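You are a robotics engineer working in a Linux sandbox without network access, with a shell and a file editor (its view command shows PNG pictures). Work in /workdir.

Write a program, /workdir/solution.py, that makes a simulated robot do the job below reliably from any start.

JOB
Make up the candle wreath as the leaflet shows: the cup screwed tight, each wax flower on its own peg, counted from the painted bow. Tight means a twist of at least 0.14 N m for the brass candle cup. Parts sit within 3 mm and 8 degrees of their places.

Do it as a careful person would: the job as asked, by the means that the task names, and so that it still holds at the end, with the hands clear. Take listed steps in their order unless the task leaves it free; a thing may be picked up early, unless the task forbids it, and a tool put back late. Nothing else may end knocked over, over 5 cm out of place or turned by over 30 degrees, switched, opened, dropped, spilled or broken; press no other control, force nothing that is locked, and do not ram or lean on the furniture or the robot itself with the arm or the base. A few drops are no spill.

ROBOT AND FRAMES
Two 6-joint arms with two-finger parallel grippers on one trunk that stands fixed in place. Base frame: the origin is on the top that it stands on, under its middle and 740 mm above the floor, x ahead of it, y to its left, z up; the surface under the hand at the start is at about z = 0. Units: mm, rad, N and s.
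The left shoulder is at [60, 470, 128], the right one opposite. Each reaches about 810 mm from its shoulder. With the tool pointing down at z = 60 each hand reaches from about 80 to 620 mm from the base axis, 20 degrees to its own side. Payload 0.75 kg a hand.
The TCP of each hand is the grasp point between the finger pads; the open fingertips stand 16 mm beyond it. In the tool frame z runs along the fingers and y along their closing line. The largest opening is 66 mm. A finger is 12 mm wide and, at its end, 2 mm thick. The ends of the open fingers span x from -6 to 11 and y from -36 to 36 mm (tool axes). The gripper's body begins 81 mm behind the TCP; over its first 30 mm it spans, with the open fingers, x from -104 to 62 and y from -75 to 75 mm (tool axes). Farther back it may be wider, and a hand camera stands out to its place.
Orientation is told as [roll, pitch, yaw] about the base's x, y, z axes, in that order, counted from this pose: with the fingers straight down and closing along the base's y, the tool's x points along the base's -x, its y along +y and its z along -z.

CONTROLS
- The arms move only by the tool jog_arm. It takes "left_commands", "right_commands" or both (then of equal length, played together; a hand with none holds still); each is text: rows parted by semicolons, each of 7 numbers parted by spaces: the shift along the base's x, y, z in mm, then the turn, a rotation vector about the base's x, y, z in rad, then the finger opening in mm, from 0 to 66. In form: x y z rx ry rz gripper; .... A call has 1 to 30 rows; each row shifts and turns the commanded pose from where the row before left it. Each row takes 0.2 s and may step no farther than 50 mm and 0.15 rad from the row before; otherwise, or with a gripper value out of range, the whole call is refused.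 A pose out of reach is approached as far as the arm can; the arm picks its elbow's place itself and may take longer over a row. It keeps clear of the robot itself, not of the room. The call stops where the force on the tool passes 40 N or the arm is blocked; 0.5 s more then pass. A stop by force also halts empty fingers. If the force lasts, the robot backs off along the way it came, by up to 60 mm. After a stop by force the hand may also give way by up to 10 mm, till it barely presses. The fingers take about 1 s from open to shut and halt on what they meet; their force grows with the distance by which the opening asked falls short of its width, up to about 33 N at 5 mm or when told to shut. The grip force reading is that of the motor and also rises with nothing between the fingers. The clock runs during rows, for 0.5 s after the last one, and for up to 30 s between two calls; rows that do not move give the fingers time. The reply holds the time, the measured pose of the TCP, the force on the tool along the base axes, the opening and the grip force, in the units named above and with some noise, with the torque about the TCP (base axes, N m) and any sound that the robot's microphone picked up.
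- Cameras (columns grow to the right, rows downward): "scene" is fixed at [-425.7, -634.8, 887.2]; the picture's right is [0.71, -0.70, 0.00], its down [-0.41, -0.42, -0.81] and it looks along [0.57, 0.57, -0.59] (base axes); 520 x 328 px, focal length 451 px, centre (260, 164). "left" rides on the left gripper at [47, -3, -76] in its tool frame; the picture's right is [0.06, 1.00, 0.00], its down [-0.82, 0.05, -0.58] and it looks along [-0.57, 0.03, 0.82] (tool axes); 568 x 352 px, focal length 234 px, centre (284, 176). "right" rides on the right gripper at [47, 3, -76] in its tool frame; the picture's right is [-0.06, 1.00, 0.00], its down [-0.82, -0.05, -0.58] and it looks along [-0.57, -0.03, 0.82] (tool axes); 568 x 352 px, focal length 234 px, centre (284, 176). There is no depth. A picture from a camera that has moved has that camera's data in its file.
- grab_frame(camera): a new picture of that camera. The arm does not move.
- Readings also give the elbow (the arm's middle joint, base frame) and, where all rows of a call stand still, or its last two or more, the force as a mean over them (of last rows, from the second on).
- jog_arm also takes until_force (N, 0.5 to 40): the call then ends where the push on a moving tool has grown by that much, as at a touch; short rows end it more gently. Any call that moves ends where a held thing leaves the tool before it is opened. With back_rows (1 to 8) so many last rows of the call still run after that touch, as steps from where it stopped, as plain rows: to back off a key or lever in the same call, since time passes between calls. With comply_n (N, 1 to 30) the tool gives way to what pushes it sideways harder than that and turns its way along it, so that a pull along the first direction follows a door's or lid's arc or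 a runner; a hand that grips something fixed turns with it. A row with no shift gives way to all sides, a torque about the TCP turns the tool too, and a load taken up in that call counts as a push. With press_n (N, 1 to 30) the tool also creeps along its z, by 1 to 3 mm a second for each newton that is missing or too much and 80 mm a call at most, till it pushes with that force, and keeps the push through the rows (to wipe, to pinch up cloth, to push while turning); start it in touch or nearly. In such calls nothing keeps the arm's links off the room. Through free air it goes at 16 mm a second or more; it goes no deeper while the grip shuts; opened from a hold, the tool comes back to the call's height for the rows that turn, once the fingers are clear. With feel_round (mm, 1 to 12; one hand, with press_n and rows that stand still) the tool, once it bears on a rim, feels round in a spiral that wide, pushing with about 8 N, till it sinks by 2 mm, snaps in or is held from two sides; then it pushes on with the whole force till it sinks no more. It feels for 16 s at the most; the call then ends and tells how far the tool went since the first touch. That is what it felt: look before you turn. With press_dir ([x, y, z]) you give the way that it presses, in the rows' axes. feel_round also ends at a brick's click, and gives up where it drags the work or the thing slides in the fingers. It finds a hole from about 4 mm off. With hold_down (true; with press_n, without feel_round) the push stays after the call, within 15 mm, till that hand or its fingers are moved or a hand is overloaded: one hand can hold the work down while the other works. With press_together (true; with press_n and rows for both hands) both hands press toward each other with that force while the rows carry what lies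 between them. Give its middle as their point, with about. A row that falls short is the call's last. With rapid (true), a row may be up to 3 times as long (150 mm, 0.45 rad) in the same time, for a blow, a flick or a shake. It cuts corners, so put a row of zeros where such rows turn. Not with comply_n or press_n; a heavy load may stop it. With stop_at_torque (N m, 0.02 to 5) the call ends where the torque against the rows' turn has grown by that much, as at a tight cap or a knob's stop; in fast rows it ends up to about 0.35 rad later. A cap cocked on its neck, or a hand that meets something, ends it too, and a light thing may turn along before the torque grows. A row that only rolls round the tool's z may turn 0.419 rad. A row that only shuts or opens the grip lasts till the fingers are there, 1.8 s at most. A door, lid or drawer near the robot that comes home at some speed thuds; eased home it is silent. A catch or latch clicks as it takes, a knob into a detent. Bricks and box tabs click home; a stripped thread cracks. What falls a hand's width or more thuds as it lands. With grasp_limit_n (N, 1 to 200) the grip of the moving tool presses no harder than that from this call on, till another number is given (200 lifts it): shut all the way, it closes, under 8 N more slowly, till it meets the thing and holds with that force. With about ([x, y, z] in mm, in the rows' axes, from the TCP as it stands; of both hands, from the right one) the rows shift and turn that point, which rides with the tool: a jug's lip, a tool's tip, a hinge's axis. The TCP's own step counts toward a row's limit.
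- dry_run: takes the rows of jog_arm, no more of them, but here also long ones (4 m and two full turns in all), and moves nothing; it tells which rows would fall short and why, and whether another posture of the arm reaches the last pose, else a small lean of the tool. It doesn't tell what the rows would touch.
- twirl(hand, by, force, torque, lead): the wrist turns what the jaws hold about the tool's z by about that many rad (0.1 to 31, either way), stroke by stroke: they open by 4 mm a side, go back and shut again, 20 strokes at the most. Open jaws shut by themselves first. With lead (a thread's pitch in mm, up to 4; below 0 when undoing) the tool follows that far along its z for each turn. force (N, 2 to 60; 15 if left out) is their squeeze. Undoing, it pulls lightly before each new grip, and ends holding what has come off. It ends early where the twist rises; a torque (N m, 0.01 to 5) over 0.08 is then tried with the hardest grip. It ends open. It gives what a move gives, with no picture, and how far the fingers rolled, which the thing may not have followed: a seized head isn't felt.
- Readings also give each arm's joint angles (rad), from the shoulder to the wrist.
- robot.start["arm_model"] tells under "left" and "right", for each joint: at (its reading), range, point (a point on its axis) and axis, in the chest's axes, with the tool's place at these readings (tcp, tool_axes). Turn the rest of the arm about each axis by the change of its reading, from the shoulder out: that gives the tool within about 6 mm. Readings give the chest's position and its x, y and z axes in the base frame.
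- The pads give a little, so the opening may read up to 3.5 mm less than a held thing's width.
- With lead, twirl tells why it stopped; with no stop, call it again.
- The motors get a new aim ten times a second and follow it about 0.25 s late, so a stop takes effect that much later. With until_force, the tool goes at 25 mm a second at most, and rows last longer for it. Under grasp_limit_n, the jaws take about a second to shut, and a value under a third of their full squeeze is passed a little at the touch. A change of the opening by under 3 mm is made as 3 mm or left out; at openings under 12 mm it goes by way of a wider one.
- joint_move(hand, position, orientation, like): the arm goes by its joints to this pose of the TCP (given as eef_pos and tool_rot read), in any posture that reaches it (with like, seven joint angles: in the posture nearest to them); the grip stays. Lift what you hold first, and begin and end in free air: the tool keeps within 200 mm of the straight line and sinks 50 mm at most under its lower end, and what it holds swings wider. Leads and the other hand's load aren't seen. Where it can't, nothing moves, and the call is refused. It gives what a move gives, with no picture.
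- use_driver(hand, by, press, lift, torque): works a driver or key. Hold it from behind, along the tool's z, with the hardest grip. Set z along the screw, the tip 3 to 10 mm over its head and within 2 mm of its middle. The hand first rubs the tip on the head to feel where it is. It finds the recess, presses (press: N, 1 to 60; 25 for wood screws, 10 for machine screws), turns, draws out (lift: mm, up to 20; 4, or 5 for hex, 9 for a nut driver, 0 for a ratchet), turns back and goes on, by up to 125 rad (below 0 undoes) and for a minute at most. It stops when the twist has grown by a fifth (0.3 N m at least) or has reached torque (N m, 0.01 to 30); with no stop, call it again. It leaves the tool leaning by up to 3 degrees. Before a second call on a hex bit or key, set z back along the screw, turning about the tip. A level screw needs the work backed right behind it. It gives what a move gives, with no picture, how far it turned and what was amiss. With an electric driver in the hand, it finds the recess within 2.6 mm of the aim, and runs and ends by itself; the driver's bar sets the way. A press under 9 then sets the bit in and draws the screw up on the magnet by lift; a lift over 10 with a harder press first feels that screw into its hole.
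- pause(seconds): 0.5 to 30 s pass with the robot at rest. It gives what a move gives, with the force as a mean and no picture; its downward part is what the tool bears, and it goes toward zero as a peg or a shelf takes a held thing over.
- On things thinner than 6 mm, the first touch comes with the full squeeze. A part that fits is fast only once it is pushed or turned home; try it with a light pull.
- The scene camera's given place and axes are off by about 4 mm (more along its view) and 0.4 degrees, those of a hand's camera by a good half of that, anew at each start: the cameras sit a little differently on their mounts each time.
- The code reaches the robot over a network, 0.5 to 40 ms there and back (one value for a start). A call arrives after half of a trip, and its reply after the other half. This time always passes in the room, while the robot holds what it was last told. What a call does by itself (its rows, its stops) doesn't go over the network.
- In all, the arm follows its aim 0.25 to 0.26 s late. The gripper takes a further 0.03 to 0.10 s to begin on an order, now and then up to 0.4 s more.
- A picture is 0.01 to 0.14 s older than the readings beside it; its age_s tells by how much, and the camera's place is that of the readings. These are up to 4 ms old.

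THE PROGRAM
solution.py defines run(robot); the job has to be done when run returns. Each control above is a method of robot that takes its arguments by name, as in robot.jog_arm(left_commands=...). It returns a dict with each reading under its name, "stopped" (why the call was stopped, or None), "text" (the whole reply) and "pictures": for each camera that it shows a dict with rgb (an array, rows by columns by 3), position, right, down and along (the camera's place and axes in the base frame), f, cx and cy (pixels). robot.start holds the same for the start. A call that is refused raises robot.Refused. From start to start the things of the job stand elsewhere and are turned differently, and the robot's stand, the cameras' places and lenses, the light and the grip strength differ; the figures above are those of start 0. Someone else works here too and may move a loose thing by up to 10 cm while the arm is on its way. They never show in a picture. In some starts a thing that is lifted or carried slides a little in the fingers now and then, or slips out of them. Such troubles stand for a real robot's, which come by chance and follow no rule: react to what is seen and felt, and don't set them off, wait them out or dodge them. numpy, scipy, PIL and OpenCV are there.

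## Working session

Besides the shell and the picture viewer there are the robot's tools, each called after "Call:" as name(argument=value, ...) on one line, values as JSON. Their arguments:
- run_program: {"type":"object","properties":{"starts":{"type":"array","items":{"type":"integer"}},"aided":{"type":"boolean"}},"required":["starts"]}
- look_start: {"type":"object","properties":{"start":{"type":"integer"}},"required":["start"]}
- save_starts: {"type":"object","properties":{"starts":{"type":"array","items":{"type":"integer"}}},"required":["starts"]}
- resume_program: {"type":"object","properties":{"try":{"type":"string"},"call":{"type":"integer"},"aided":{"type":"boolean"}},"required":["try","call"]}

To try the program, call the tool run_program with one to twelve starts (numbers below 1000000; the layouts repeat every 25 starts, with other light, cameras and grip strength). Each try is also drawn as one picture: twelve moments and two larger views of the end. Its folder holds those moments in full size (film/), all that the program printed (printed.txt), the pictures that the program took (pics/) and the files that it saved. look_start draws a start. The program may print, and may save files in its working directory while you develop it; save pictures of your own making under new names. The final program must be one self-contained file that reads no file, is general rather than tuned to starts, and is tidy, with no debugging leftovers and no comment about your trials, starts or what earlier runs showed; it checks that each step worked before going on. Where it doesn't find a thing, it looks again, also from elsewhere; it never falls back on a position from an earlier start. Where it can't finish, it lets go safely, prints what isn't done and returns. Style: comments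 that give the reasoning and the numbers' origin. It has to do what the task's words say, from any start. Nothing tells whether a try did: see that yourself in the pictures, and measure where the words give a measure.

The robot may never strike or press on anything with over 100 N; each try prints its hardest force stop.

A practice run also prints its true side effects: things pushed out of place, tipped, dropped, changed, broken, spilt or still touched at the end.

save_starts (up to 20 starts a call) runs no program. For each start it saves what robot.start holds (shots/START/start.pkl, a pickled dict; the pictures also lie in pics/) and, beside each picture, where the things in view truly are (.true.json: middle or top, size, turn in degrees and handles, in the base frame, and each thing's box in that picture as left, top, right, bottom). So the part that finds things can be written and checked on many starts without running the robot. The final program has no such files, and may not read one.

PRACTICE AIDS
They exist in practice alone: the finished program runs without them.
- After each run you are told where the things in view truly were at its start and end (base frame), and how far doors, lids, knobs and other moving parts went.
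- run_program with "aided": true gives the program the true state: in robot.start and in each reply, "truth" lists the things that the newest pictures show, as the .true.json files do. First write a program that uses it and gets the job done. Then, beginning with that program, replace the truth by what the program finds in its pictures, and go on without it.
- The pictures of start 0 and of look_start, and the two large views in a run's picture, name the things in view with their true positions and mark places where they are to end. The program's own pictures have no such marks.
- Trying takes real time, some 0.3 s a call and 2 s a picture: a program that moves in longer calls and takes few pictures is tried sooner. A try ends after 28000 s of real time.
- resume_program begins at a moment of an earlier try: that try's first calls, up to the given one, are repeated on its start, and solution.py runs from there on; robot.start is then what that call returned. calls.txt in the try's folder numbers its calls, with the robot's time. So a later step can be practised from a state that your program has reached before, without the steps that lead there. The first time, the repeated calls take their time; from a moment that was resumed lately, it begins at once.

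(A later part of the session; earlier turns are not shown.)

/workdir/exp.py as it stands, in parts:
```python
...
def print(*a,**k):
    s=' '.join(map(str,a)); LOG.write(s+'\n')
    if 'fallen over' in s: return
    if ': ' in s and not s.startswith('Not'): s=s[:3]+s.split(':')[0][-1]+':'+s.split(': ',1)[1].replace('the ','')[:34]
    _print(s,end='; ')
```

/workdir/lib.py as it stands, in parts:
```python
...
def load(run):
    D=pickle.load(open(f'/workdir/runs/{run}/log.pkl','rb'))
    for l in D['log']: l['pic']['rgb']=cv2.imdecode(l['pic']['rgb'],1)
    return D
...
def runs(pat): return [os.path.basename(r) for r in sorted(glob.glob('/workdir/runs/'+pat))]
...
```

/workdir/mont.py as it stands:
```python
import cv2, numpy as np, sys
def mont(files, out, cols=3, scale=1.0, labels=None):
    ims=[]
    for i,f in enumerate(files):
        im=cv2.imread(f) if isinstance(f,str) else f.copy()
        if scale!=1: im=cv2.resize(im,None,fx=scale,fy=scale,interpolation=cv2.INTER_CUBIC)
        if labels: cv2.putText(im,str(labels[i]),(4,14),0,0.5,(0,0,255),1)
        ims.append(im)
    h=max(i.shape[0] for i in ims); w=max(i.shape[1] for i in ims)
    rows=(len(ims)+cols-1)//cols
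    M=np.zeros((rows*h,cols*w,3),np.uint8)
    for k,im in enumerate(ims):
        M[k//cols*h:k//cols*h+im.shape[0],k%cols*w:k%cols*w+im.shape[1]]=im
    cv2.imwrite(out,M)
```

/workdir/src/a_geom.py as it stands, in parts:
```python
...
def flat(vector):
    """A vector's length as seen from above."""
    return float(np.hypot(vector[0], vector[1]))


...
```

```bash
cd /workdir; for r in 508 513; do grep -B3 -A1 "#.*stopped in row.*\(force\|blocked\)" runs/044_start$r/log.txt | cut -c1-165; done; python3 - <<'E'
from lib import *
for r in runs('044*'):
    D=pickle.load(open(f'runs/{r}/log.pkl','rb'))
    print(r[-3:],' '.join(f"{n}:{e['kind'][:3]}{e['truth'] and e['truth']['tilt']}@{e['truth'] and int(flat(e['foot']-e['truth']['centre']))}v{len(e['views'])}" for n,e in enumerate(D['extra'])))
E
```

```text
      j 4 3 asked [-45.3 170.7   0. ] got [-42.1 163.3 -12.5] z 55.9 dq [-277  477 -554 -120  -88 -198] F [ 1 -4  2] w 66.1
   # 676 jog_arm 998.9 None ["right hand out of reach, approached as far as the arm can: row 1 (row 1: the arm would meet the robot's body; short by 17.0 mm and 0.0 
      j 4 3 asked [-11.7  40.1   0. ] got [-3.9 13.4  0.1] z 56.1 dq [-10  47 -75  21  33 -39] F [  5 -30  16] w 62.3
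   # 677 jog_arm 999.5 stopped in row 1 (right hand): the arm was blocked (hand on something outside); the commanded pose is now the measured one ["right hand out of
      j 4 3 asked [-8.5 29.4  0. ] got [ 0.3 -1.1  0.6] z 56.7 dq [ 1  3 -6  9 13 -3] F [-1 -5  6] w 64.4
--
      j 1 - asked [0. 0. 0.] got [ 0.9 -0.5  0.1] z 24.1 dq [  4   0   0  24   6 -17] F [-1  0  3] w 38.5
[ 99  turn 0.9>0.9 ]
   # 749 jog_arm 1138.4 None ["right hand out of reach, approached as far as the arm can: row 1 (row 1: the arm would meet the robot's body; short by 14.0 mm and 0.0
   # 750 jog_arm 1140.0 stopped in row 6 (right hand): the force on the tool passed its limit at 45 N (the readings are from after the stop); the commanded pose is n
      j42 - asked [186.3  12.9  94. ] got [17.2 15.3 -5.9] z -5.8 dq [-168   40    7 -630  -14  368] F [-1  2 -6] w 36.4
      j 1 - asked [0. 0. 0.] got [-0.3  0.2 -0.4] z 20.5 dq [ 0  2  0  0  1 -1] F [-2  0  3] w 36.5
   # 791 jog_arm 1201.0 None ['head pan, tilt: [0.017, 1.077]']
      j16 - asked [ 27.6 -99.6 109.2] got [ 23.3 -96.8 103.5] z 102.9 dq [-219   31 -450   -8  422 -213] F [-5  5 -2] w 36.5
   # 792 jog_arm 1203.2 stopped in row 6 (left hand): the arm was blocked (upper arm on something outside); the commanded pose is now the measured one ['the left upp
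      j 6 - asked [0. 0. 0.] got [  8.3 -15.7   7.1] z 110.1 dq [-127 -345  535  567 -874 -575] F [-1  1 -2] w 36.5
501 0:cup57@12v4 1:cup0@416v4 2:cup0@8v4 3:cup0@7v4 4:peo132@5v4 5:dai180@8v4 6:peo0@8v4 7:suc77@6v4 8:dai180@10v4 9:suc0@8v4 10:peo99@13v0 11:dai77@8v4 12:peo99@10v0 13:dai0@9v4
508 0:cup18@4v4 1:suc0@0v4 2:peo89@12v4 3:suc132@4v4 4:peo99@10v4 5:suc132@0v4 6:suc99@4v4 7:suc0@1v4 8:peo99@3v4 9:peo0@0v4 10:peo99@1v4 11:peo0@2v4 12:dri0@3v4 13:can52@26v4 14:can0@211v4 15:can0@232v4 16:can0@2v4
513 0:cup26@5v4 1:suc83@1v4 2:ros121@5v4 3:suc0@2v4 4:ros0@1v4 5:blo0@8v4 6:dri0@3v4 7:can90@3v4 8:can90@11v4 9:can90@2v4 10:can90@1v4 11:can90@10v4 12:can90@11v4 13:can90@531v4 14:can90@560v4 15:can90@705v4
522 0:cup0@0v4 1:dai0@0v4 2:suc132@2v4 3:peo99@6v4 4:suc0@6v4 5:peo0@3v4
```

```bash
cd /workdir && wc -l src/*.py && cat src/a_geom.py src/b_things.py src/c_view.py
```

```text
  151 src/a_geom.py
  148 src/b_things.py
  137 src/c_view.py
  334 src/d_find.py
  306 src/e_arm.py
   91 src/f_plan.py
  243 src/g_job.py
  411 src/h_work.py
 1821 total
"""Makes up the candle wreath in the leaflet's order: the brass cup is screwed onto the board's stud,
the nine wax flowers go on their pegs, then the drip ring goes on the cup and the candle into it.

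The arms' readings are some mm and degrees off, while the chamfers of pegs and bores catch a part from
about 2.5 mm. So each arm is first calibrated against the board's pegs, and each part and each seat is
then measured with the hand's camera from the posture in which the hand will meet it. Every step is
checked by height, grip width, torque or picture. One that fails raises Setback; the job then looks
at what has become of things and tries anew.

Units are mm, rad, N and N m. A pose is a 4 x 4 matrix, in the base frame unless said otherwise.
"""

import itertools
from contextlib import suppress
from functools import cached_property

import cv2
import numpy as np
from scipy.spatial.transform import Rotation

HANDS = ("left", "right")
UP = np.array([0.0, 0.0, 1.0])
TOOL_DOWN = np.diag([-1.0, 1.0, -1.0])  # the tool's axes at roll = pitch = yaw = 0


# ------------------------------------------------------------------ geometry

def turn(vector):
    return Rotation.from_rotvec(vector).as_matrix()


def turn_vector(matrix):
    return Rotation.from_matrix(matrix).as_rotvec()


def about(axis, angle):
    """Rotation about the x (0), y (1) or z (2) axis."""
    c, s = np.cos(angle), np.sin(angle)
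    i, j = (axis + 1) % 3, (axis + 2) % 3
    m = np.eye(3)
    m[i, i], m[j, j], m[i, j], m[j, i] = c, c, -s, s
    return m


def frame(rotation, position):
    m = np.eye(4)
    m[:3, :3], m[:3, 3] = rotation, position
    return m


def shifted(pose, shift):
    return frame(pose[:3, :3], pose[:3, 3] + shift)


def inverse(pose):
    return frame(pose[:3, :3].T, -pose[:3, :3].T @ pose[:3, 3])


def carry(pose, points):
    """Points given in a pose's frame, in the outer frame."""
    return np.asarray(points, float) @ pose[:3, :3].T + pose[:3, 3]


def gap(pose, goal):
    """Shift and rotation vector, in the outer frame's axes, from pose to goal."""
    return np.r_[goal[:3, 3] - pose[:3, 3], turn_vector(goal[:3, :3] @ pose[:3, :3].T)]


def nudged(pose, step):
    """The pose after a step of the kind that `gap` gives."""
    return frame(turn(step[3:]) @ pose[:3, :3], pose[:3, 3] + step[:3])


def level_pose(x, y, yaw, z=0.0):
    return frame(about(2, yaw), [x, y, z])


def place_of(pose):
    """(x, y, yaw) of a level pose."""
    return np.r_[pose[:2, 3], np.arctan2(pose[1, 0], pose[0, 0])]


def tool_pose(position, yaw, lean=0.0):
    """Fingers down, closing line level. The camera looks toward the heading `yaw`;
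    a positive lean tips the fingers that way too, so the wrist stays behind."""
    return frame(about(2, yaw) @ about(1, -lean) @ TOOL_DOWN, position)


def yaw_and_lean(pose):
    yaw = np.arctan2(-pose[0, 1], pose[1, 1])
    along = about(2, -yaw) @ pose[:3, 2]
    return yaw, np.arctan2(along[0], -along[2])


def wrap(angle):
    return (angle + np.pi) % (2 * np.pi) - np.pi


def circle(radius, z=0.0, count=24):
    a = np.linspace(0, 2 * np.pi, count, endpoint=False)
    return np.c_[radius * np.cos(a), radius * np.sin(a), np.full(count, z)]


def flat(vector):
    """A vector's length as seen from above."""
    return float(np.hypot(vector[0], vector[1]))


def corner_angle(a, b, opposite):
    """The angle between sides a and b of a triangle."""
    return np.arccos(np.clip((a**2 + b**2 - opposite**2) / (2 * a * b), -1, 1))


class Linkage:
    """One arm in closed form: waist, shoulder, elbow and a roll-pitch-roll wrist."""

    def __init__(self, start, hand):
        model = start["arm_model"][hand]
        points = np.array(model["point"]) + start["chest position"]
        tcp = np.array(model["tcp"]) + start["chest position"]
        self.shoulder = points[1]
        self.upper = np.linalg.norm(points[3] - points[1])
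        self.fore = np.linalg.norm(points[5] - points[3])
        self.hand = np.linalg.norm(tcp - points[5])
        # Entry 2 of the model is a joint that this arm lacks. The pitch joints' zeros
        # differ from those used here; the roll joints' ranges are symmetric.
        used = [0, 1, 3, 4, 5, 6]
        here = self.joints(frame(np.array(model["tool_axes"]).T, tcp))
        zero = (here - np.array(model["at"])[used]) * [0, 1, 1, 0, 1, 0]
        self.limits = np.array(model["range"])[used, 1] + zero  # the upper ones

    def stretch(self, pose):
        """Distance from the shoulder to the wrist."""
        return np.linalg.norm(pose[:3, 3] - self.hand * pose[:3, 2] - self.shoulder)

    def joints(self, pose):
        x, y, z = pose[:3, 3] - self.hand * pose[:3, 2] - self.shoulder
        waist, out = np.arctan2(y, x), np.hypot(x, y)
        far = min(np.hypot(out, z), self.upper + self.fore - 1e-3)
        shoulder = np.arctan2(out, z) - corner_angle(far, self.upper, self.fore)
        elbow = np.pi / 2 - corner_angle(self.upper, self.fore, far)
        forearm = about(2, waist) @ about(1, shoulder + elbow)
        m = forearm.T @ np.c_[pose[:3, 2], pose[:3, 1], -pose[:3, 0]]
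        return np.array([waist, shoulder, elbow, np.arctan2(m[1, 0], -m[2, 0]),
                         np.arccos(np.clip(m[0, 0], -1, 1)), np.arctan2(m[0, 1], m[0, 2])])

    def pose(self, q):
        forearm = about(2, q[0]) @ about(1, q[1] + q[2])
        wrist = self.shoulder + about(2, q[0]) @ about(1, q[1]) @ UP * self.upper + forearm[:, 0] * self.fore
        m = forearm @ about(0, q[3]) @ about(1, q[4]) @ about(0, q[5])
        return frame(np.c_[-m[:, 2], m[:, 1], m[:, 0]], wrist + m[:, 0] * self.hand)


# ------------------------------------------------------------------ the kit
# Its sizes and colours are measured from close pictures of the things themselves.

class Kind:
    """A kind of part, as a body of revolution. `profile` lists (radius, height) from the foot up,
    `grip` is the TCP's height over the foot, and `colour` is (red, yellow) as View counts them.
    Turned parts have `rims`: the circles (radius, height) that show as edges from above.
    `rests` are the tilts in degrees at which it can come to lie; from less, a flower falls upright."""

    def __init__(self, name, profile, grip, colour, rims=(), rests=(0, 75, 90, 105, 120, 135, 180)):
        self.name, self.rims, self.grip, self.colour = name, rims, grip, np.array(colour)
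        self.rests = np.radians(rests)
        self.radius, self.height = np.max(profile, axis=0)
        self.outline = np.concatenate([circle(radius, z) for radius, z in profile])
        self.face = self.height * (1.0 if rims else 0.6)  # the height of what shows from above
        # 10 mm a side leave room for aiming; on the wreath the neighbours allow about half of that.
        self.opening, self.release = min(66.0, 2 * self.radius + 20), min(66.0, 2 * self.radius + 11)


# The fingertips stand 16 mm beyond the TCP, so a grip of 20 holds a low part with 4 mm to spare under them.
ROSE = Kind("rose", [(16.3, 0), (19.4, 25), (17.6, 30), (7, 39.5)], 20.0, (0.76, -0.42))
PEONY = Kind("peony", [(16.1, 0), (19.2, 14), (18, 20), (5.5, 31.5)], 20.0, (0.02, -0.79))
SUCCULENT = Kind("succulent", [(15.4, 0), (17.5, 12), (17, 15), (4.5, 29.5)], 20.0, (-0.56, 0.13))
DAISY = Kind("daisy", [(16.7, 0), (19.5, 13), (18.9, 16), (6, 20.5)], 20.0, (0.26, 0.24))
BLOSSOM = Kind("blossom", [(13.7, 0), (17.6, 10), (17.4, 20), (6, 23.5)], 20.0, (-0.59, -0.61))
CUP = Kind("cup", [(10, 0), (23, 10), (23, 26)], 24.0, (0.10, 0.42), [(22.7, 25), (19.5, 23), (19.3, 13)], (55, 180))
RING = Kind("drip ring", [(29, 0), (29, 12)], 19.5, (-0.18, -0.32), [(28.8, 11), (19.6, 10.5), (19.4, 0)], (0,))
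CANDLE = Kind("candle", [(19, 0), (19, 68)], 50.0, (-0.14, -0.17), [(19, 66), (17.3, 68.5)], (90,))
STUD = Kind("stud", [(3, 0), (3, 9)], 0.0, (0, 0), [(2.8, 8)])
RING_BORE, WICK, FLOWER_BASE = 19.5, 10.0, 9.0
FLOWERS = (ROSE, PEONY, SUCCULENT, DAISY, BLOSSOM)
KINDS = FLOWERS + (CUP, RING, CANDLE)

# The board's frame has its origin on its top at the stud, and x toward the painted bow.
BOARD_TOP, BOARD_RADIUS, PEG_HEIGHT = 20.0, 104.0, 9.0
PEG_ANGLES = np.radians(38.0 + 35.5 * np.arange(9))
PEGS = np.c_[77.1 * np.cos(PEG_ANGLES), 77.1 * np.sin(PEG_ANGLES), np.zeros(9)]
PEG_MIDDLE = UP * 4.3  # from a chamfered peg's foot to the middle of its outline
BOW = np.array([(r * np.cos(a), r * np.sin(a), 0) for r in (76, 82, 88) for a in (-0.16, -0.08, 0, 0.08, 0.16)])

# The leaflet's frame has its origin in the middle of its front edge, and x toward its back.
LEAFLET_HALF, LEAFLET_DEPTH, LEAFLET_TOP, LEAFLET_SLANT = 210.0, 193.0, 265.0, np.radians(30.0)


class Seat:
    """Where a part's foot belongs in the board's frame. It meets its peg or bore `entry` mm higher.
    It counts as down within `slack`: a good half of the lowest step on which it could hang."""

    def __init__(self, name, kind, place, entry, slack):
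        self.name, self.kind, self.place, self.entry, self.slack = name, kind, np.array(place, float), entry, slack


# The flowers as the leaflet shows them, counter-clockwise from the bow as seen from above.
PEG_SEATS = [Seat(f"{kind.name} on peg {k + 1}", kind, PEGS[k], PEG_HEIGHT, 5.0) for k, kind in enumerate(
    (ROSE, SUCCULENT, PEONY, DAISY, SUCCULENT, ROSE, BLOSSOM, SUCCULENT, PEONY))]
CUP_SEAT = Seat("cup on the stud", CUP, (0, 0, 4.0), 5.0, 3.2)  # on the thread's start, four turns from home
RING_SEAT = Seat("drip ring on the cup", RING, (0, 0, 26.5), 0.0, 7.0)
CANDLE_SEAT = Seat("candle in the cup", CANDLE, (0, 0, 15.0), 23.5, 7.5)  # the cup's rim is 11.5 mm up
SEATS = [CUP_SEAT, *PEG_SEATS, RING_SEAT, CANDLE_SEAT]


class Part:
    """A loose part. Its credit grows with each picture that shows it, and falls with each that should.
    `upright` is False for one that may have fallen, until a look all round it has cleared that up."""

    def __init__(self, kind, foot, credit=1.0, upright=True):
        self.kind, self.foot, self.credit, self.upright = kind, np.array(foot, float), credit, upright


class Room:
    """What is known to stand on the table, and how near the arm comes to it."""

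    # The robot's own pedestals as upright cylinders (x, y, radius, top), and the top of its camera pole.
    PEDESTALS = [(0, 0, 45, 60), (60, 470, 110, 45), (60, 470, 75, 200), (60, -470, 110, 45), (60, -470, 75, 200)]
    POLE = np.array([-175.0, 0.0, 575.0])
    CLUTTER = 225.0  # over the display stands on the right of the table, which are 215 mm high

    def __init__(self):
        self.board = self.leaflet = None  # their poses
        self.loose, self.fitted = [], []  # parts, and seats that have theirs
        self.refuted = []  # parts that a close look didn't bear out
        self.barred = []  # places that seemed bare, and weren't
        self.handled = set()  # the kinds that have been lifted; no others can have fallen
        self.left, self.right = 575.0, -300.0  # the work area's y, short of the wall and the stands
        self.swing = 0.0  # the hand's preferred yaw; it changes so that an approach that failed isn't just repeated

    def foot(self, seat):
        return carry(self.board, seat.place)

    def wanted(self, kind):
        return sum(seat.kind is kind and seat not in self.fitted for seat in SEATS)

    def missing(self, kind):
        return self.wanted(kind) > sum(part.kind is kind for part in self.loose)

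    def astray(self, kind):
        """True if a part of this kind may have fallen, and isn't known to be upright."""
        standing = sum(part.kind is kind and part.upright for part in self.loose)
        return kind in self.handled and self.wanted(kind) > standing

    def refute(self, part):
        self.refuted.append(part)
        self.forget(part)

    def forget(self, part):
        self.loose = [other for other in self.loose if other is not part]

    def widen(self, foot, margin):
        """Where a part lies there is room for a hand; beyond, a wall or tall things may stand."""
        self.left, self.right = max(self.left, foot[1] + margin), min(self.right, foot[1] - margin)

    def on_table(self, foot):
        """Where a part can lie: not behind the table's edge, among the stands or on the robot."""
        return (foot[0] > -15 and min(-430, self.right) < foot[1] < max(750, self.left)
                and all(flat(foot[:2] - post[:2]) > post[2] for post in np.array(self.PEDESTALS)))

    @property
    def cruise(self):
        """The height at which fingertips and load pass 14 mm over the candle, wherever that stands."""
        return CANDLE.height + WICK + 14 + (self.foot(CANDLE_SEAT)[2] if CANDLE_SEAT in self.fitted else 0)

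    def posts(self, without=None):
        """Everything round, but for one part or seat, as upright cylinders."""
        parts = [part for part in self.loose if part is not without]
        posts = list(self.PEDESTALS)
        if self.board is not None:
            parts += [Part(seat.kind, self.foot(seat)) for seat in self.fitted if seat is not without]
            posts.append((*self.board[:2, 3], BOARD_RADIUS, BOARD_TOP - 8))  # fingertips are meant to come close
            posts += [(*self.foot(seat)[:2], 4, BOARD_TOP + PEG_HEIGHT) for seat in PEG_SEATS if seat is not without]
        posts += [(*part.foot[:2], part.kind.radius, part.foot[2] + part.kind.height) for part in parts]
        return np.array(posts)

    def clearance(self, points, posts):
        """The least distance from these points to anything."""
        x, y, z = points.T
        aside = np.hypot(x[:, None] - posts[:, 0], y[:, None] - posts[:, 1]) - posts[:, 2]
        along = np.clip(points @ self.POLE / (self.POLE @ self.POLE), 0, 1)
        distances = [np.maximum(aside, z[:, None] - posts[:, 3]),
                     np.linalg.norm(points - np.outer(along, self.POLE), axis=1) - 35,
                     self.left - y, np.maximum(y - self.right, z - self.CLUTTER)]
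        if self.leaflet is not None:
            x, y, z = carry(inverse(self.leaflet), points).T
            face = z * np.sin(LEAFLET_SLANT) - x * np.cos(LEAFLET_SLANT)
            outside = np.max([face, x - LEAFLET_DEPTH, np.abs(y) - LEAFLET_HALF, z - LEAFLET_TOP], axis=0)
            distances.append(outside - 5)  # its place is known to about that
        return min(distance.min(initial=np.inf) for distance in distances)


# ------------------------------------------------------------------ pictures

def camera_pose(picture):
    axes = Rotation.from_matrix(np.c_[picture["right"], picture["down"], picture["along"]]).as_matrix()
    return frame(axes, picture["position"])


def blur(image, sigma):
    return cv2.GaussianBlur(np.asarray(image, np.float32), (0, 0), sigma)


def between(image, low, high):
    return (image > low) & (image < high)


class View:
    """A picture, where it was taken from, and its colours.

    Colours are log ratios less those of the table's wood in the same picture:
    red = ln(R/G), yellow = ln(G/B), light = ln(brightness). That cancels exposure
    and colour cast, and shadows change only `light`. Grey lies at about (-0.2, -0.4)."""

    def __init__(self, picture, pose):
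        self.pose = pose
        self.focal = picture["f"]
        self.middle = np.array([picture["cx"], picture["cy"]]) - 0.5  # pixel centres at whole numbers
        rgb = blur(picture["rgb"], 0.6) + 8  # 8 keeps the grain of dark pixels in bounds
        red, yellow = np.log(rgb[..., 0] / rgb[..., 1]), np.log(rgb[..., 1] / rgb[..., 2])
        light = np.log(rgb.mean(2))
        wood = between(red, 0.05, 0.45) & between(yellow, 0.25, 0.65) & (light > 4.3)  # under any cast
        if wood.sum() < 500:
            wood[:] = True
        self.red, self.yellow, self.light = (c - np.median(c[wood]) for c in (red, yellow, light))
        self.free = np.ones(light.shape, np.uint8)  # 0 where the hand or its load is in the way
        # A hand's view also has the joints' readings, the tool's pose, and `free` with the load left in.
        self.joints = self.tool = self.past_fingers = None

    def project(self, points):
        local = (np.asarray(points, float) - self.pose[:3, 3]) @ self.pose[:3, :3]
        return self.middle + self.focal * local[..., :2] / np.maximum(local[..., 2:], 1.0)

    def on_plane(self, pixels, z):
        """Where the rays through these pixels meet the level plane at height z."""
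        pixels = np.asarray(pixels, float)
        rays = np.concatenate([(pixels - self.middle) / self.focal, np.ones_like(pixels[..., :1])], -1)
        rays = rays @ self.pose[:3, :3].T
        return self.pose[:3, 3] + rays * (z - self.pose[2, 3]) / np.minimum(rays[..., 2:], -1e-3)

    def scale(self, points):
        """Pixels for each mm at these points."""
        return self.focal / np.maximum((points - self.pose[:3, 3]) @ self.pose[:3, 2], 1.0)

    def slant(self, points):
        """How far from straight down the camera sees these points, in rad."""
        x, y, z = (self.pose[:3, 3] - points).T
        return np.arctan2(np.hypot(x, y), z)

    def plain(self, points, slant=0.87):
        """Near and steep enough for a part to show its shape: 20 pixels across, within 50 degrees."""
        return (self.scale(points) > 0.5) & (self.slant(points) < slant)

    def sample(self, image, points):
        """The image at a list or a table of points in space; 0 outside the picture."""
        at = np.clip(self.project(points), -9, 9999).astype(np.float32).reshape(-1, np.shape(points)[-2], 2)
        values = cv2.remap(np.asarray(image, np.float32), at[..., 0], at[..., 1], cv2.INTER_LINEAR)
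        return values.reshape(np.shape(points)[:-1])

    def share(self, points):
        """The share of these points that is in free view."""
        return self.sample(self.free, points).mean()

    def shape(self, points, margin=0):
        """Mask of the convex outline of the points, widened by `margin` pixels."""
        mask = np.zeros_like(self.free)
        at = np.clip(self.project(points), -20000, 20000).astype(np.float32)
        cv2.fillConvexPoly(mask, np.round(cv2.convexHull(at) * 16).astype(np.int32), 1, shift=4)
        return cv2.dilate(mask, np.ones((2 * margin + 1,) * 2, np.uint8)) > 0

    def hide(self, points, margin):
        self.free[self.shape(points, margin)] = 0

    def wood(self):
        return np.hypot(self.red, self.yellow) < 0.17

    def green(self):
        return -self.red + 0.4 * self.yellow > 0.25

    def white(self):
        return between(self.red, -0.36, 0.05) & between(self.yellow, -0.55, -0.14) & (self.light > -0.4)

    def grey(self, lightest):
        return between(self.red, -0.4, 0.1) & between(self.yellow, -0.7, -0.1) & (self.light < lightest)

    def bow(self):
        return self.grey(-0.25)  # its sheen can make the dark paint nearly as light as wood

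    def coloured(self, kind):
        """The pixels that have this kind's colour."""
        if kind in (RING, CANDLE):  # both are pale: about half of the way from wood to their colour, or more
            paler = 0.6 * self.red + 0.8 * self.yellow < 0.45 * kind.colour @ [0.6, 0.8]
            return paler & (self.light > -0.45) & (np.hypot(self.red + 0.15, self.yellow + 0.25) < 0.25)
        if kind is CUP:  # brass mirrors the lamp
            return (self.nearest == KINDS.index(kind)) | (self.light > 0.1) & ~self.wood()
        return self.nearest == KINDS.index(kind)

    @cached_property
    def nearest(self):
        """For each pixel the nearest colour among the flowers', the cup's, wood and grey."""
        colours = [kind.colour for kind in FLOWERS + (CUP,)] + [(0, 0), (-0.2, -0.4)]
        return np.argmin([(self.red - red) ** 2 + (self.yellow - yellow) ** 2 for red, yellow in colours], axis=0)

    @cached_property
    def smooth(self):
        """1 where brightness changes less than it does among petals."""
        return np.float32(blur(np.hypot(*np.gradient(self.light)), 0.7) < 0.03)

    @cached_property
    def streaks(self):
        """How much darker thin lines are than what lies on both sides of them."""
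        return cv2.morphologyEx(self.light, cv2.MORPH_BLACKHAT, np.ones((4, 4)))

    @cached_property
    def spots(self):
        """The same for spots of up to 13 pixels, blurred so that a near miss counts too."""
        return blur(cv2.morphologyEx(self.light, cv2.MORPH_BLACKHAT, np.ones((13, 13))), 2.5)

    @cached_property
    def edges(self):
        """How much more brightness and colour change along each of four directions (k * 45 degrees)
        than across it. It is levelled off, so that faint edges count too."""
        slopes = [[cv2.Sobel(blur(channel, 0.6), cv2.CV_32F, dx, 1 - dx) for dx in (1, 0)]
                  for channel in (self.light, self.red, self.yellow)]
        along = [np.log1p(np.sqrt(sum((x * np.cos(a) + y * np.sin(a)) ** 2 for x, y in slopes)) / 0.3)
                 for a in np.arange(4) * np.pi / 4]
        return [np.float32(along[k] - along[k - 2] / 2) for k in range(4)]
```

```bash
cd /workdir && cat src/d_find.py
```

```text
# ------------------------------------------------------------------ finding things
# A fit by colour agrees by 1 at best and by about 0 where the thing isn't, so its limits lie near 0.5.
# A fit of rims has a strength of about 1.3 on the cup, 1.6 on the ring, and 0.6 to 1.2 on the pale candle.

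def best_fit(model, guess, span, step):
    """Searches (x, y, yaw) within `span` of `guess` for the place where a model fits best. The model
    lists (view, points, evidence); evidence is an image that is positive where such a point may lie.
    The search starts at `step` (mm, rad) and halves it three times. Returns place and score."""
    step, span = np.array([step[0], step[0], step[1]]), np.array(span, float)
    best = (np.array(guess, float), -np.inf)
    for _ in range(4):
        x, y, yaws = (c + s * np.arange(-round(h / s), round(h / s) + 1) for c, h, s in zip(best[0], span, step))
        shifts = np.array([(a, b, 0) for a in x for b in y])
        for yaw in yaws:
            for some in np.array_split(shifts, len(shifts) // 2000 + 1):
                score = sum(view.sample(evidence, some[:, None] + points @ about(2, yaw).T).mean(1)
                            for view, points, evidence in model)
                if score.max() > best[1]:
                    best = (np.r_[some[score.argmax(), :2], yaw], float(score.max()))
        span, step = step * (span > 0), step / 2
    return best


def leaflet_point(across, up):
    """A point of the leaflet's face, `up` mm along its slant."""
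    return up * np.sin(LEAFLET_SLANT), across, up * np.cos(LEAFLET_SLANT)


def leaflet_shape(view, room):
    """The leaflet's pixels. It pictures all the parts, so nothing is looked for there."""
    if room.leaflet is None:
        return np.zeros(view.free.shape, bool)
    corners = [corner for y in (-LEAFLET_HALF, LEAFLET_HALF) for corner in (
        (0, y, 0), leaflet_point(y, LEAFLET_TOP / np.cos(LEAFLET_SLANT)), (LEAFLET_DEPTH, y, 0))]
    return view.shape(carry(room.leaflet, corners), 2)


def find_leaflet(views, guess, span):
    """Its white lower margin and ends, with bare table before and beside them. A view that
    misses its ends can't place it lengthwise, so all views are fitted together."""
    margin = np.array([leaflet_point(y, up) for y in np.linspace(-205, 205, 24) for up in (4, 12)])
    ends = np.array([leaflet_point(y, up) for y in (-205, -195, 195, 205) for up in np.linspace(4, 60, 4)])
    before = np.array([(x, y, 0) for y in np.linspace(-230, 230, 24) for x in (-4, -14)])
    beside = np.array([(x, y, 0) for y in (-226, -216, 216, 226) for x in (-4, 2, 8)])
    model = []
    for view in views:
        free = view.free * ~view.grey(-0.5)  # the robot is dark grey
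        paper, table = (np.float32((2.0 * mask - 1) * free) for mask in (view.white(), view.wood()))
        model += [(view, margin, paper), (view, ends, paper), (view, before, table), (view, beside, table)]
    return level_pose(*best_fit(model, guess, span, (8.0, 0.05))[0])


def find_board(view, room, guess, span):
    """The painted garland on plain wood, with the dark bow, the bare pegs and the parts fitted so far.
    Returns (x, y, yaw), how well it agrees, and how much of it is in view."""
    free = np.float32(view.free * ~leaflet_shape(view, room))
    wood, green, white = view.wood(), view.green(), view.white()
    garland = np.concatenate([circle(r, 0, 48) @ about(2, r) for r in (71, 77.5, 84)])  # staggered
    bare = np.concatenate([circle(r, 0, 20) for r in (50, 102)])
    marks = [(BOW, 0.4, view.bow())]  # (points, weight, evidence); the whole garland weighs 1
    for seat in PEG_SEATS + [CUP_SEAT]:
        if seat in room.fitted:
            garland = garland[np.linalg.norm(garland - seat.place, axis=1) > 24]
            face = circle(seat.kind.radius - 3, seat.kind.face, 12) + seat.place
            marks.append((face, 0.15, view.coloured(seat.kind)))
        elif seat is not CUP_SEAT:
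            marks.append((circle(2.5, 0, 6) + PEG_MIDDLE + seat.place, 0.05, white))
    if len(garland):
        marks.append((garland, len(garland) / 144, 1.4 * green - 0.4 * wood))
    model = [(view, points + UP * BOARD_TOP, np.float32(weight * image * free)) for points, weight, image in marks]
    model.append((view, bare + UP * BOARD_TOP, -free * green))
    place, score = best_fit(model, guess, span, (8.0, 0.1))
    if span[2] >= np.pi:  # the pegs fit nearly as well one pitch on, so the yaw is searched again in small steps
        place, score = best_fit(model, place, (4, 4, np.pi), (2.0, 0.025))
    seen = [view.sample(free, carry(level_pose(*place, BOARD_TOP), points)).mean() for points, _, _ in marks]
    weights = [weight for _, weight, _ in marks]
    return place, score / max(np.dot(weights, seen), 0.2), np.average(seen, weights=weights)


def find_pegs(view, feet, gate):
    """Which of the pegs at these feet show as white blobs within `gate` mm. Returns numbers and pixels."""
    count, labels, stats, middles = cv2.connectedComponentsWithStats(np.uint8(view.white()), connectivity=4)
    cut = np.r_[0, labels[view.free == 0], labels[[0, -1]].ravel(), labels[:, [0, -1]].ravel()]
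    whole = np.setdiff1d(np.arange(count), cut)
    numbers, pixels = [], []
    for k, (at, scale) in enumerate(zip(view.project(feet + PEG_MIDDLE), view.scale(feet + PEG_MIDDLE))):
        size = stats[whole, cv2.CC_STAT_AREA] / scale**2  # a peg shows 50 to 110 mm^2
        miss = np.where(between(size, 35, 170), np.linalg.norm(middles[whole] - at, axis=1) / scale, np.inf)
        if miss.min(initial=np.inf) < gate:
            numbers.append(k)
            pixels.append(middles[whole[miss.argmin()]])
    return np.array(numbers, int), np.array(pixels).reshape(-1, 2)


def match_part(view, kind, foot, span=6.0):
    """Slides a part's outline over the mask of its colour. Returns its foot there,
    how well it agrees, and how much of it is in view."""
    inside = view.shape(kind.outline + foot)
    around = view.shape(kind.outline * [1.35, 1.35, 1] + foot, 1) & ~inside
    if kind in (RING, CANDLE):  # only their tops are reliably pale
        inside = view.shape(circle(kind.radius, kind.height) + foot)
    if kind is RING:
        hole = view.shape(circle(RING_BORE, kind.height) + foot)
        inside, around = inside & ~hole, around | hole & view.shape(circle(RING_BORE) + foot)
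    if inside.sum() < 12 or around.sum() < 12:
        return foot, 0.0, 0.0
    evidence, model = (2 * np.float32(view.coloured(kind)) - 1) * view.free, []
    for mask, image in ((inside, evidence), (around, -evidence)):
        pixels = np.argwhere(mask)[::mask.sum() // 700 + 1, ::-1]  # 700 of them are plenty
        model.append((view, view.on_plane(pixels, foot[2] + kind.face) - foot * [1, 1, 0], image))
    place, _ = best_fit(model, (*foot[:2], 0), (span, span, 0), (span / 2, 1))
    agreed = [view.sample(image, points + place).mean() for _, points, image in model]
    seen = [view.share(points + place) for _, points, _ in model]
    framed = np.all(np.abs(view.project(kind.outline + foot) - view.middle) < view.middle + 2, axis=1).mean()
    return np.r_[place[:2], foot[2]], np.mean(agreed / np.maximum(seen, 0.1)), min(seen[0], seen[1] + 0.1) * framed


def rim_points(view, kind, foot):
    """The points of a part's rims that the camera can see, from the part's foot."""
    eye, points = view.pose[:3, 3] - foot, []
    bore = min(radius for radius, _ in kind.rims)
    for radius, z in kind.rims:
        rim = circle(radius, z, 72)
        mouth = rim + (eye - rim) * (kind.height - 3 - z) / (eye[2] - z)  # where its rays leave a bore
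        points.append(rim[(z > kind.height - 4) | (np.hypot(mouth[:, 0], mouth[:, 1]) < bore)])
    points = np.concatenate(points)
    return points[view.sample(cv2.erode(view.free, np.ones((5, 5)), borderValue=0), points + foot) > 0.99]


def fit_rims(view, kind, foot, span):
    """Slides a part's rims over the picture's edges. Returns its foot there and their mean strength."""
    for reach in (span, 0.5):
        points = rim_points(view, kind, foot)
        if len(points) < 40:  # a good half of one rim
            return foot, 0.0
        x, y = (view.project(foot + points + np.cross(UP, points) / 100) - view.project(foot + points)).T
        normals = np.round(np.arctan2(x, -y) / (np.pi / 4)) % 4
        model = [(view, points[normals == k] + UP * foot[2], view.edges[k] * view.free * np.mean(normals == k))
                 for k in range(4) if np.any(normals == k)]
        place, strength = best_fit(model, (*foot[:2], 0), (reach, reach, 0), (0.5, 1))
        foot = np.r_[place[:2], foot[2]]
    return foot, strength


def on_wood(view, foot, radius):
    """Floor, wall and marble are pale too, but they haven't wood or garland round them."""
    ground = circle(radius) + foot
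    return view.sample((view.wood() | view.green()) * view.free, ground).mean() > 0.5 * view.share(ground)


def shows_rims(view, kind, foot):
    """Colour alone doesn't tell a turned part; the candle's top may even shine like the cup."""
    least = 0.65 if kind is CANDLE else 1.1
    return on_wood(view, foot, kind.radius + 14) and fit_rims(view, kind, foot, 6.0)[1] > least


def find_patches(view, kind, height):
    """The plainly seen patches of a kind's colour, as points at this height, and their sizes in parts."""
    _, _, stats, middles = cv2.connectedComponentsWithStats(np.uint8(view.coloured(kind)) * view.free)
    for area, middle in zip(stats[1:, cv2.CC_STAT_AREA], view.on_plane(middles[1:], height)):
        if view.plain(middle):
            yield middle, area / (np.pi * (kind.radius * view.scale(middle)) ** 2)


def find_parts(view, kind, z):
    """The feet of the parts of this kind that clearly stand at height z. A flower is found however it lies."""
    least, feet = 0.8 if kind in (RING, CANDLE) else 0.6, []  # many things are pale
    for middle, size in find_patches(view, kind, z + kind.face):
        if 0.2 < size < 4:
            foot = match_part(view, kind, np.r_[middle[:2], z], 16.0)[0]
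            foot, agreement, share = match_part(view, kind, foot)
            if share > 0.6 and agreement > least and (not kind.rims or shows_rims(view, kind, foot)):
                feet.append(foot)
    return feet


def find_fallen(view, kind, z):
    """Where a part may lie that doesn't show its upright shape: any patch of its colour and size on wood."""
    if kind is SUCCULENT and z > 0:  # the board's garland is as green
        return []
    return [np.r_[middle[:2], z] for middle, size in find_patches(view, kind, z + kind.radius)
            if 0.6 < size < 3.2 and on_wood(view, middle, 50)]  # a lying candle is the largest, at 2.3


def measure_part(view, kind, foot):
    """The foot of a part that is known to a few mm, from a close view, and how well it agrees."""
    if kind.rims:
        return fit_rims(view, kind, foot, 7.0)
    return match_part(view, kind, match_part(view, kind, foot, 8.0)[0], 2.0)[:2]


def measure_in_depth(above, beside, kind, foot):
    """The same, with its height, for a part that was measured from above and is now between the fingers.
    The size of its rims tells that; for a flower it is where the two sights cross."""
    first, second = (ray / ray[2] for ray in (foot + UP * kind.face - view.pose[:3, 3] for view in (above, beside)))
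    if not kind.rims:
        seeming, agreement = measure_part(beside, kind, foot)
        apart = second - first
        return foot + first * np.clip((foot - seeming) @ apart / (apart @ apart), -6, 6), agreement
    for depths, span in ((np.arange(-8, 9, 2), 5.0), (np.arange(-1.5, 1.6, 0.5), 1.0)):
        fits = [fit_rims(beside, kind, foot + second * depth, span) for depth in depths]
        foot, strength = max(fits, key=lambda fit: fit[1])
    return foot, strength


def find_blob(view, kind, point):
    """The largest patch of a kind's colour round a point: its mask and the ray through its middle.
    None if it is small, or cut by a finger."""
    mask = cv2.morphologyEx(np.uint8(view.coloured(kind)) * view.free, cv2.MORPH_CLOSE, np.ones((5, 5)))
    _, labels, _, middles = cv2.connectedComponentsWithStats(mask)
    areas = np.bincount(np.r_[0, labels[view.shape(circle(25) + point) & (labels > 0)]])
    blob = labels == areas.argmax()
    if not 1 < blob.sum() / (kind.radius * view.scale(point)) ** 2 < 12 or cv2.dilate(1 - view.free, None)[blob].any():
        return None
    ray = view.on_plane(middles[areas.argmax()], 0) - view.pose[:3, 3]
    return blob, ray / np.linalg.norm(ray)


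def wick_mark(view, pose):
    """How clearly the candle's thin dark wick shows where this pose puts it."""
    return view.streaks[view.shape(carry(pose, circle(4, CANDLE.height + WICK / 2)), 2)].max(initial=0)


def end_mark(view, kind, pose, blob):
    """How well what tells a part's ends apart is where this pose puts it. A flower has a smooth base
    with a dark bore; of its petals, less than a third looks as smooth."""
    if kind.rims:
        return wick_mark(view, pose) if kind is CANDLE else 0.0
    base = view.shape(carry(pose, np.r_[kind.outline[:24], kind.outline[:24] + UP * FLOWER_BASE]))
    below = carry(inverse(pose), view.pose[:3, 3])[2] < 0
    if not below:  # from above, the petals hide some of it
        base &= ~view.shape(carry(pose, kind.outline[24:]))
    bore = below * view.sample(view.spots, pose[None, :3, 3])[0]  # about 0.5; a rose's heart is as dark, but rough
    return (view.smooth[base & blob] * (3 + 8 * bore) - 1).sum() / blob.sum()


def find_attitude(views, kind, foot):
    """How a part lies that may have fallen at this place, from views all round it.
    Returns its pose (z along its axis, from its foot) and the overlap of outline and patch."""
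    standing = [(view, found) for view in views for found in find_parts(view, kind, foot[2]) if flat(found - foot) < 25]
    if kind.rims and len(standing) > len(views) / 3:
        wick = np.mean([wick_mark(view, frame(np.eye(3), found)) for view, found in standing])
        if kind is CANDLE and wick < 0.08:  # the wick gives 0.1 to 0.7, the candle's plain foot 0.02
            return frame(about(0, np.pi), foot + UP * kind.height), 1.0
        return frame(np.eye(3), foot), 1.0
    sights = [(view, *found) for view in views if (found := find_blob(view, kind, foot + UP * 15))]
    if len(sights) < 2:
        return None, 0.0
    across = [np.eye(3) - np.outer(ray, ray) for _, _, ray in sights]  # its middle is where the rays cross
    middle = np.linalg.solve(sum(across), sum(each @ view.pose[:3, 3] for each, (view, _, _) in zip(across, sights)))
    fits = []
    for tilt in kind.rests:
        for toward in np.linspace(0, 2 * np.pi, round(36 * np.sin(tilt)) + 1):
            axes = about(2, toward) @ about(1, tilt)
            pose = frame(axes, middle - axes[:, 2] * kind.height / 2)
            shapes = [(view.shape(carry(pose, kind.outline)), blob) for view, blob, _ in sights]
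            overlap = np.mean([(shape & blob).sum() / (shape | blob).sum() for shape, blob in shapes])
            mark = np.mean([end_mark(view, kind, pose, blob) for view, blob, _ in sights])
            fits.append((overlap + mark, pose, overlap))
    _, pose, overlap = max(fits, key=lambda fit: fit[0])
    return shifted(pose, UP * (foot[2] - carry(pose, kind.outline)[:, 2].min())), overlap


def find_seat(view, board, seat):
    """The seat's place, measured on what takes the part: peg, stud, cup or ring. None if that doesn't show."""
    place = carry(board, seat.place)
    if seat in PEG_SEATS:
        _, pixels = find_pegs(view, place[None], 12)  # a quarter of the way to the next peg
        return view.on_plane(pixels[0], place[2] + PEG_MIDDLE[2]) - PEG_MIDDLE if len(pixels) else None
    kind, height = {CUP_SEAT: (STUD, 0), RING_SEAT: (CUP, 0), CANDLE_SEAT: (RING, RING_SEAT.place[2])}[seat]
    foot, strength = fit_rims(view, kind, board[:3, 3] + UP * height, 9.0)
    return np.r_[foot[:2], place[2]] if strength > 0.5 else None


class Calibration:
    """Kalman filter for what makes the readings untrue, together with the board's place, against which
    they are measured. The state holds, for each arm, six joint zeros and six errors of the camera's
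    mount, and then the board's x, y and yaw."""

    # Spreads before the first look: the zeros add up to the stated 2 to 6 degrees at the hand,
    # and a hand camera's mount is off by a good half of 4 mm and 0.4 degrees.
    ARM = np.r_[np.radians([1.2, 0.6, 0.6, 2.5, 1.7, 2.5]), [2.0, 2.0, 2.7], np.radians([0.25] * 3)]
    BOARD = np.array([40.0, 40.0, 0.3])
    JITTER = np.array([0.25] * 3 + [0.002] * 3)  # what the model leaves unexplained in one picture's pose
    NOISE = 0.3  # of a blob's middle, in pixels

    def __init__(self):
        self.begin(np.zeros(3))

    def begin(self, place):
        self.state = np.r_[np.zeros(24), place]
        self.spread = np.diag(np.r_[self.ARM, self.ARM, self.BOARD] ** 2)

    @property
    def place(self):
        return self.state[24:]

    def linearised(self, arm, view, numbers, state):
        """Where these pegs would show under a state, how that changes with the state, and its noise."""
        def predict(x):  # the state, followed by the picture's jitter
            view.pose = nudged(arm.camera(view.joints, x), x[27:])
            return view.project(carry(level_pose(*x[24:27], BOARD_TOP), PEGS[numbers] + PEG_MIDDLE)).ravel()

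        x = np.r_[state, np.zeros(6)]
        here = predict(x)
        slope = np.array([(predict(x + step) - here) / 1e-4 for step in np.eye(33) * 1e-4]).T
        view.pose = arm.camera(view.joints, self.state)
        noise = (slope[:, 27:] * self.JITTER**2) @ slope[:, 27:].T + self.NOISE**2 * np.eye(len(here))
        return here, slope[:, :27], noise

    def information(self, arm, view, numbers):
        """What a picture of these pegs would add to the inverse of the spread."""
        _, slope, noise = self.linearised(arm, view, numbers, self.state)
        return slope.T @ np.linalg.solve(noise, slope)

    def learn(self, arm, view, numbers, pixels):
        """Takes in the pegs of one picture, less the odd ones. False if fewer than five agree with what is known."""
        while len(numbers) >= 5:
            state = self.state
            for _ in range(4):
                here, slope, noise = self.linearised(arm, view, numbers, state)
                news = pixels.ravel() - here + slope @ (state - self.state)
                weight = np.linalg.inv(slope @ self.spread @ slope.T + noise)
                gain = self.spread @ slope.T @ weight
                state = self.state + gain @ news
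            odd = (np.abs(weight @ news) / np.sqrt(np.diag(weight))).reshape(-1, 2).max(1)  # in spreads
            if odd.max() < 3.5 and news @ weight @ news < 80:  # chance gives about 2 for each peg
                self.state, self.spread = state, self.spread - gain @ slope @ self.spread
                view.pose = arm.camera(view.joints, self.state)
                return True
            numbers, pixels = (np.delete(a, odd.argmax(), axis=0) for a in (numbers, pixels))
        return False
```

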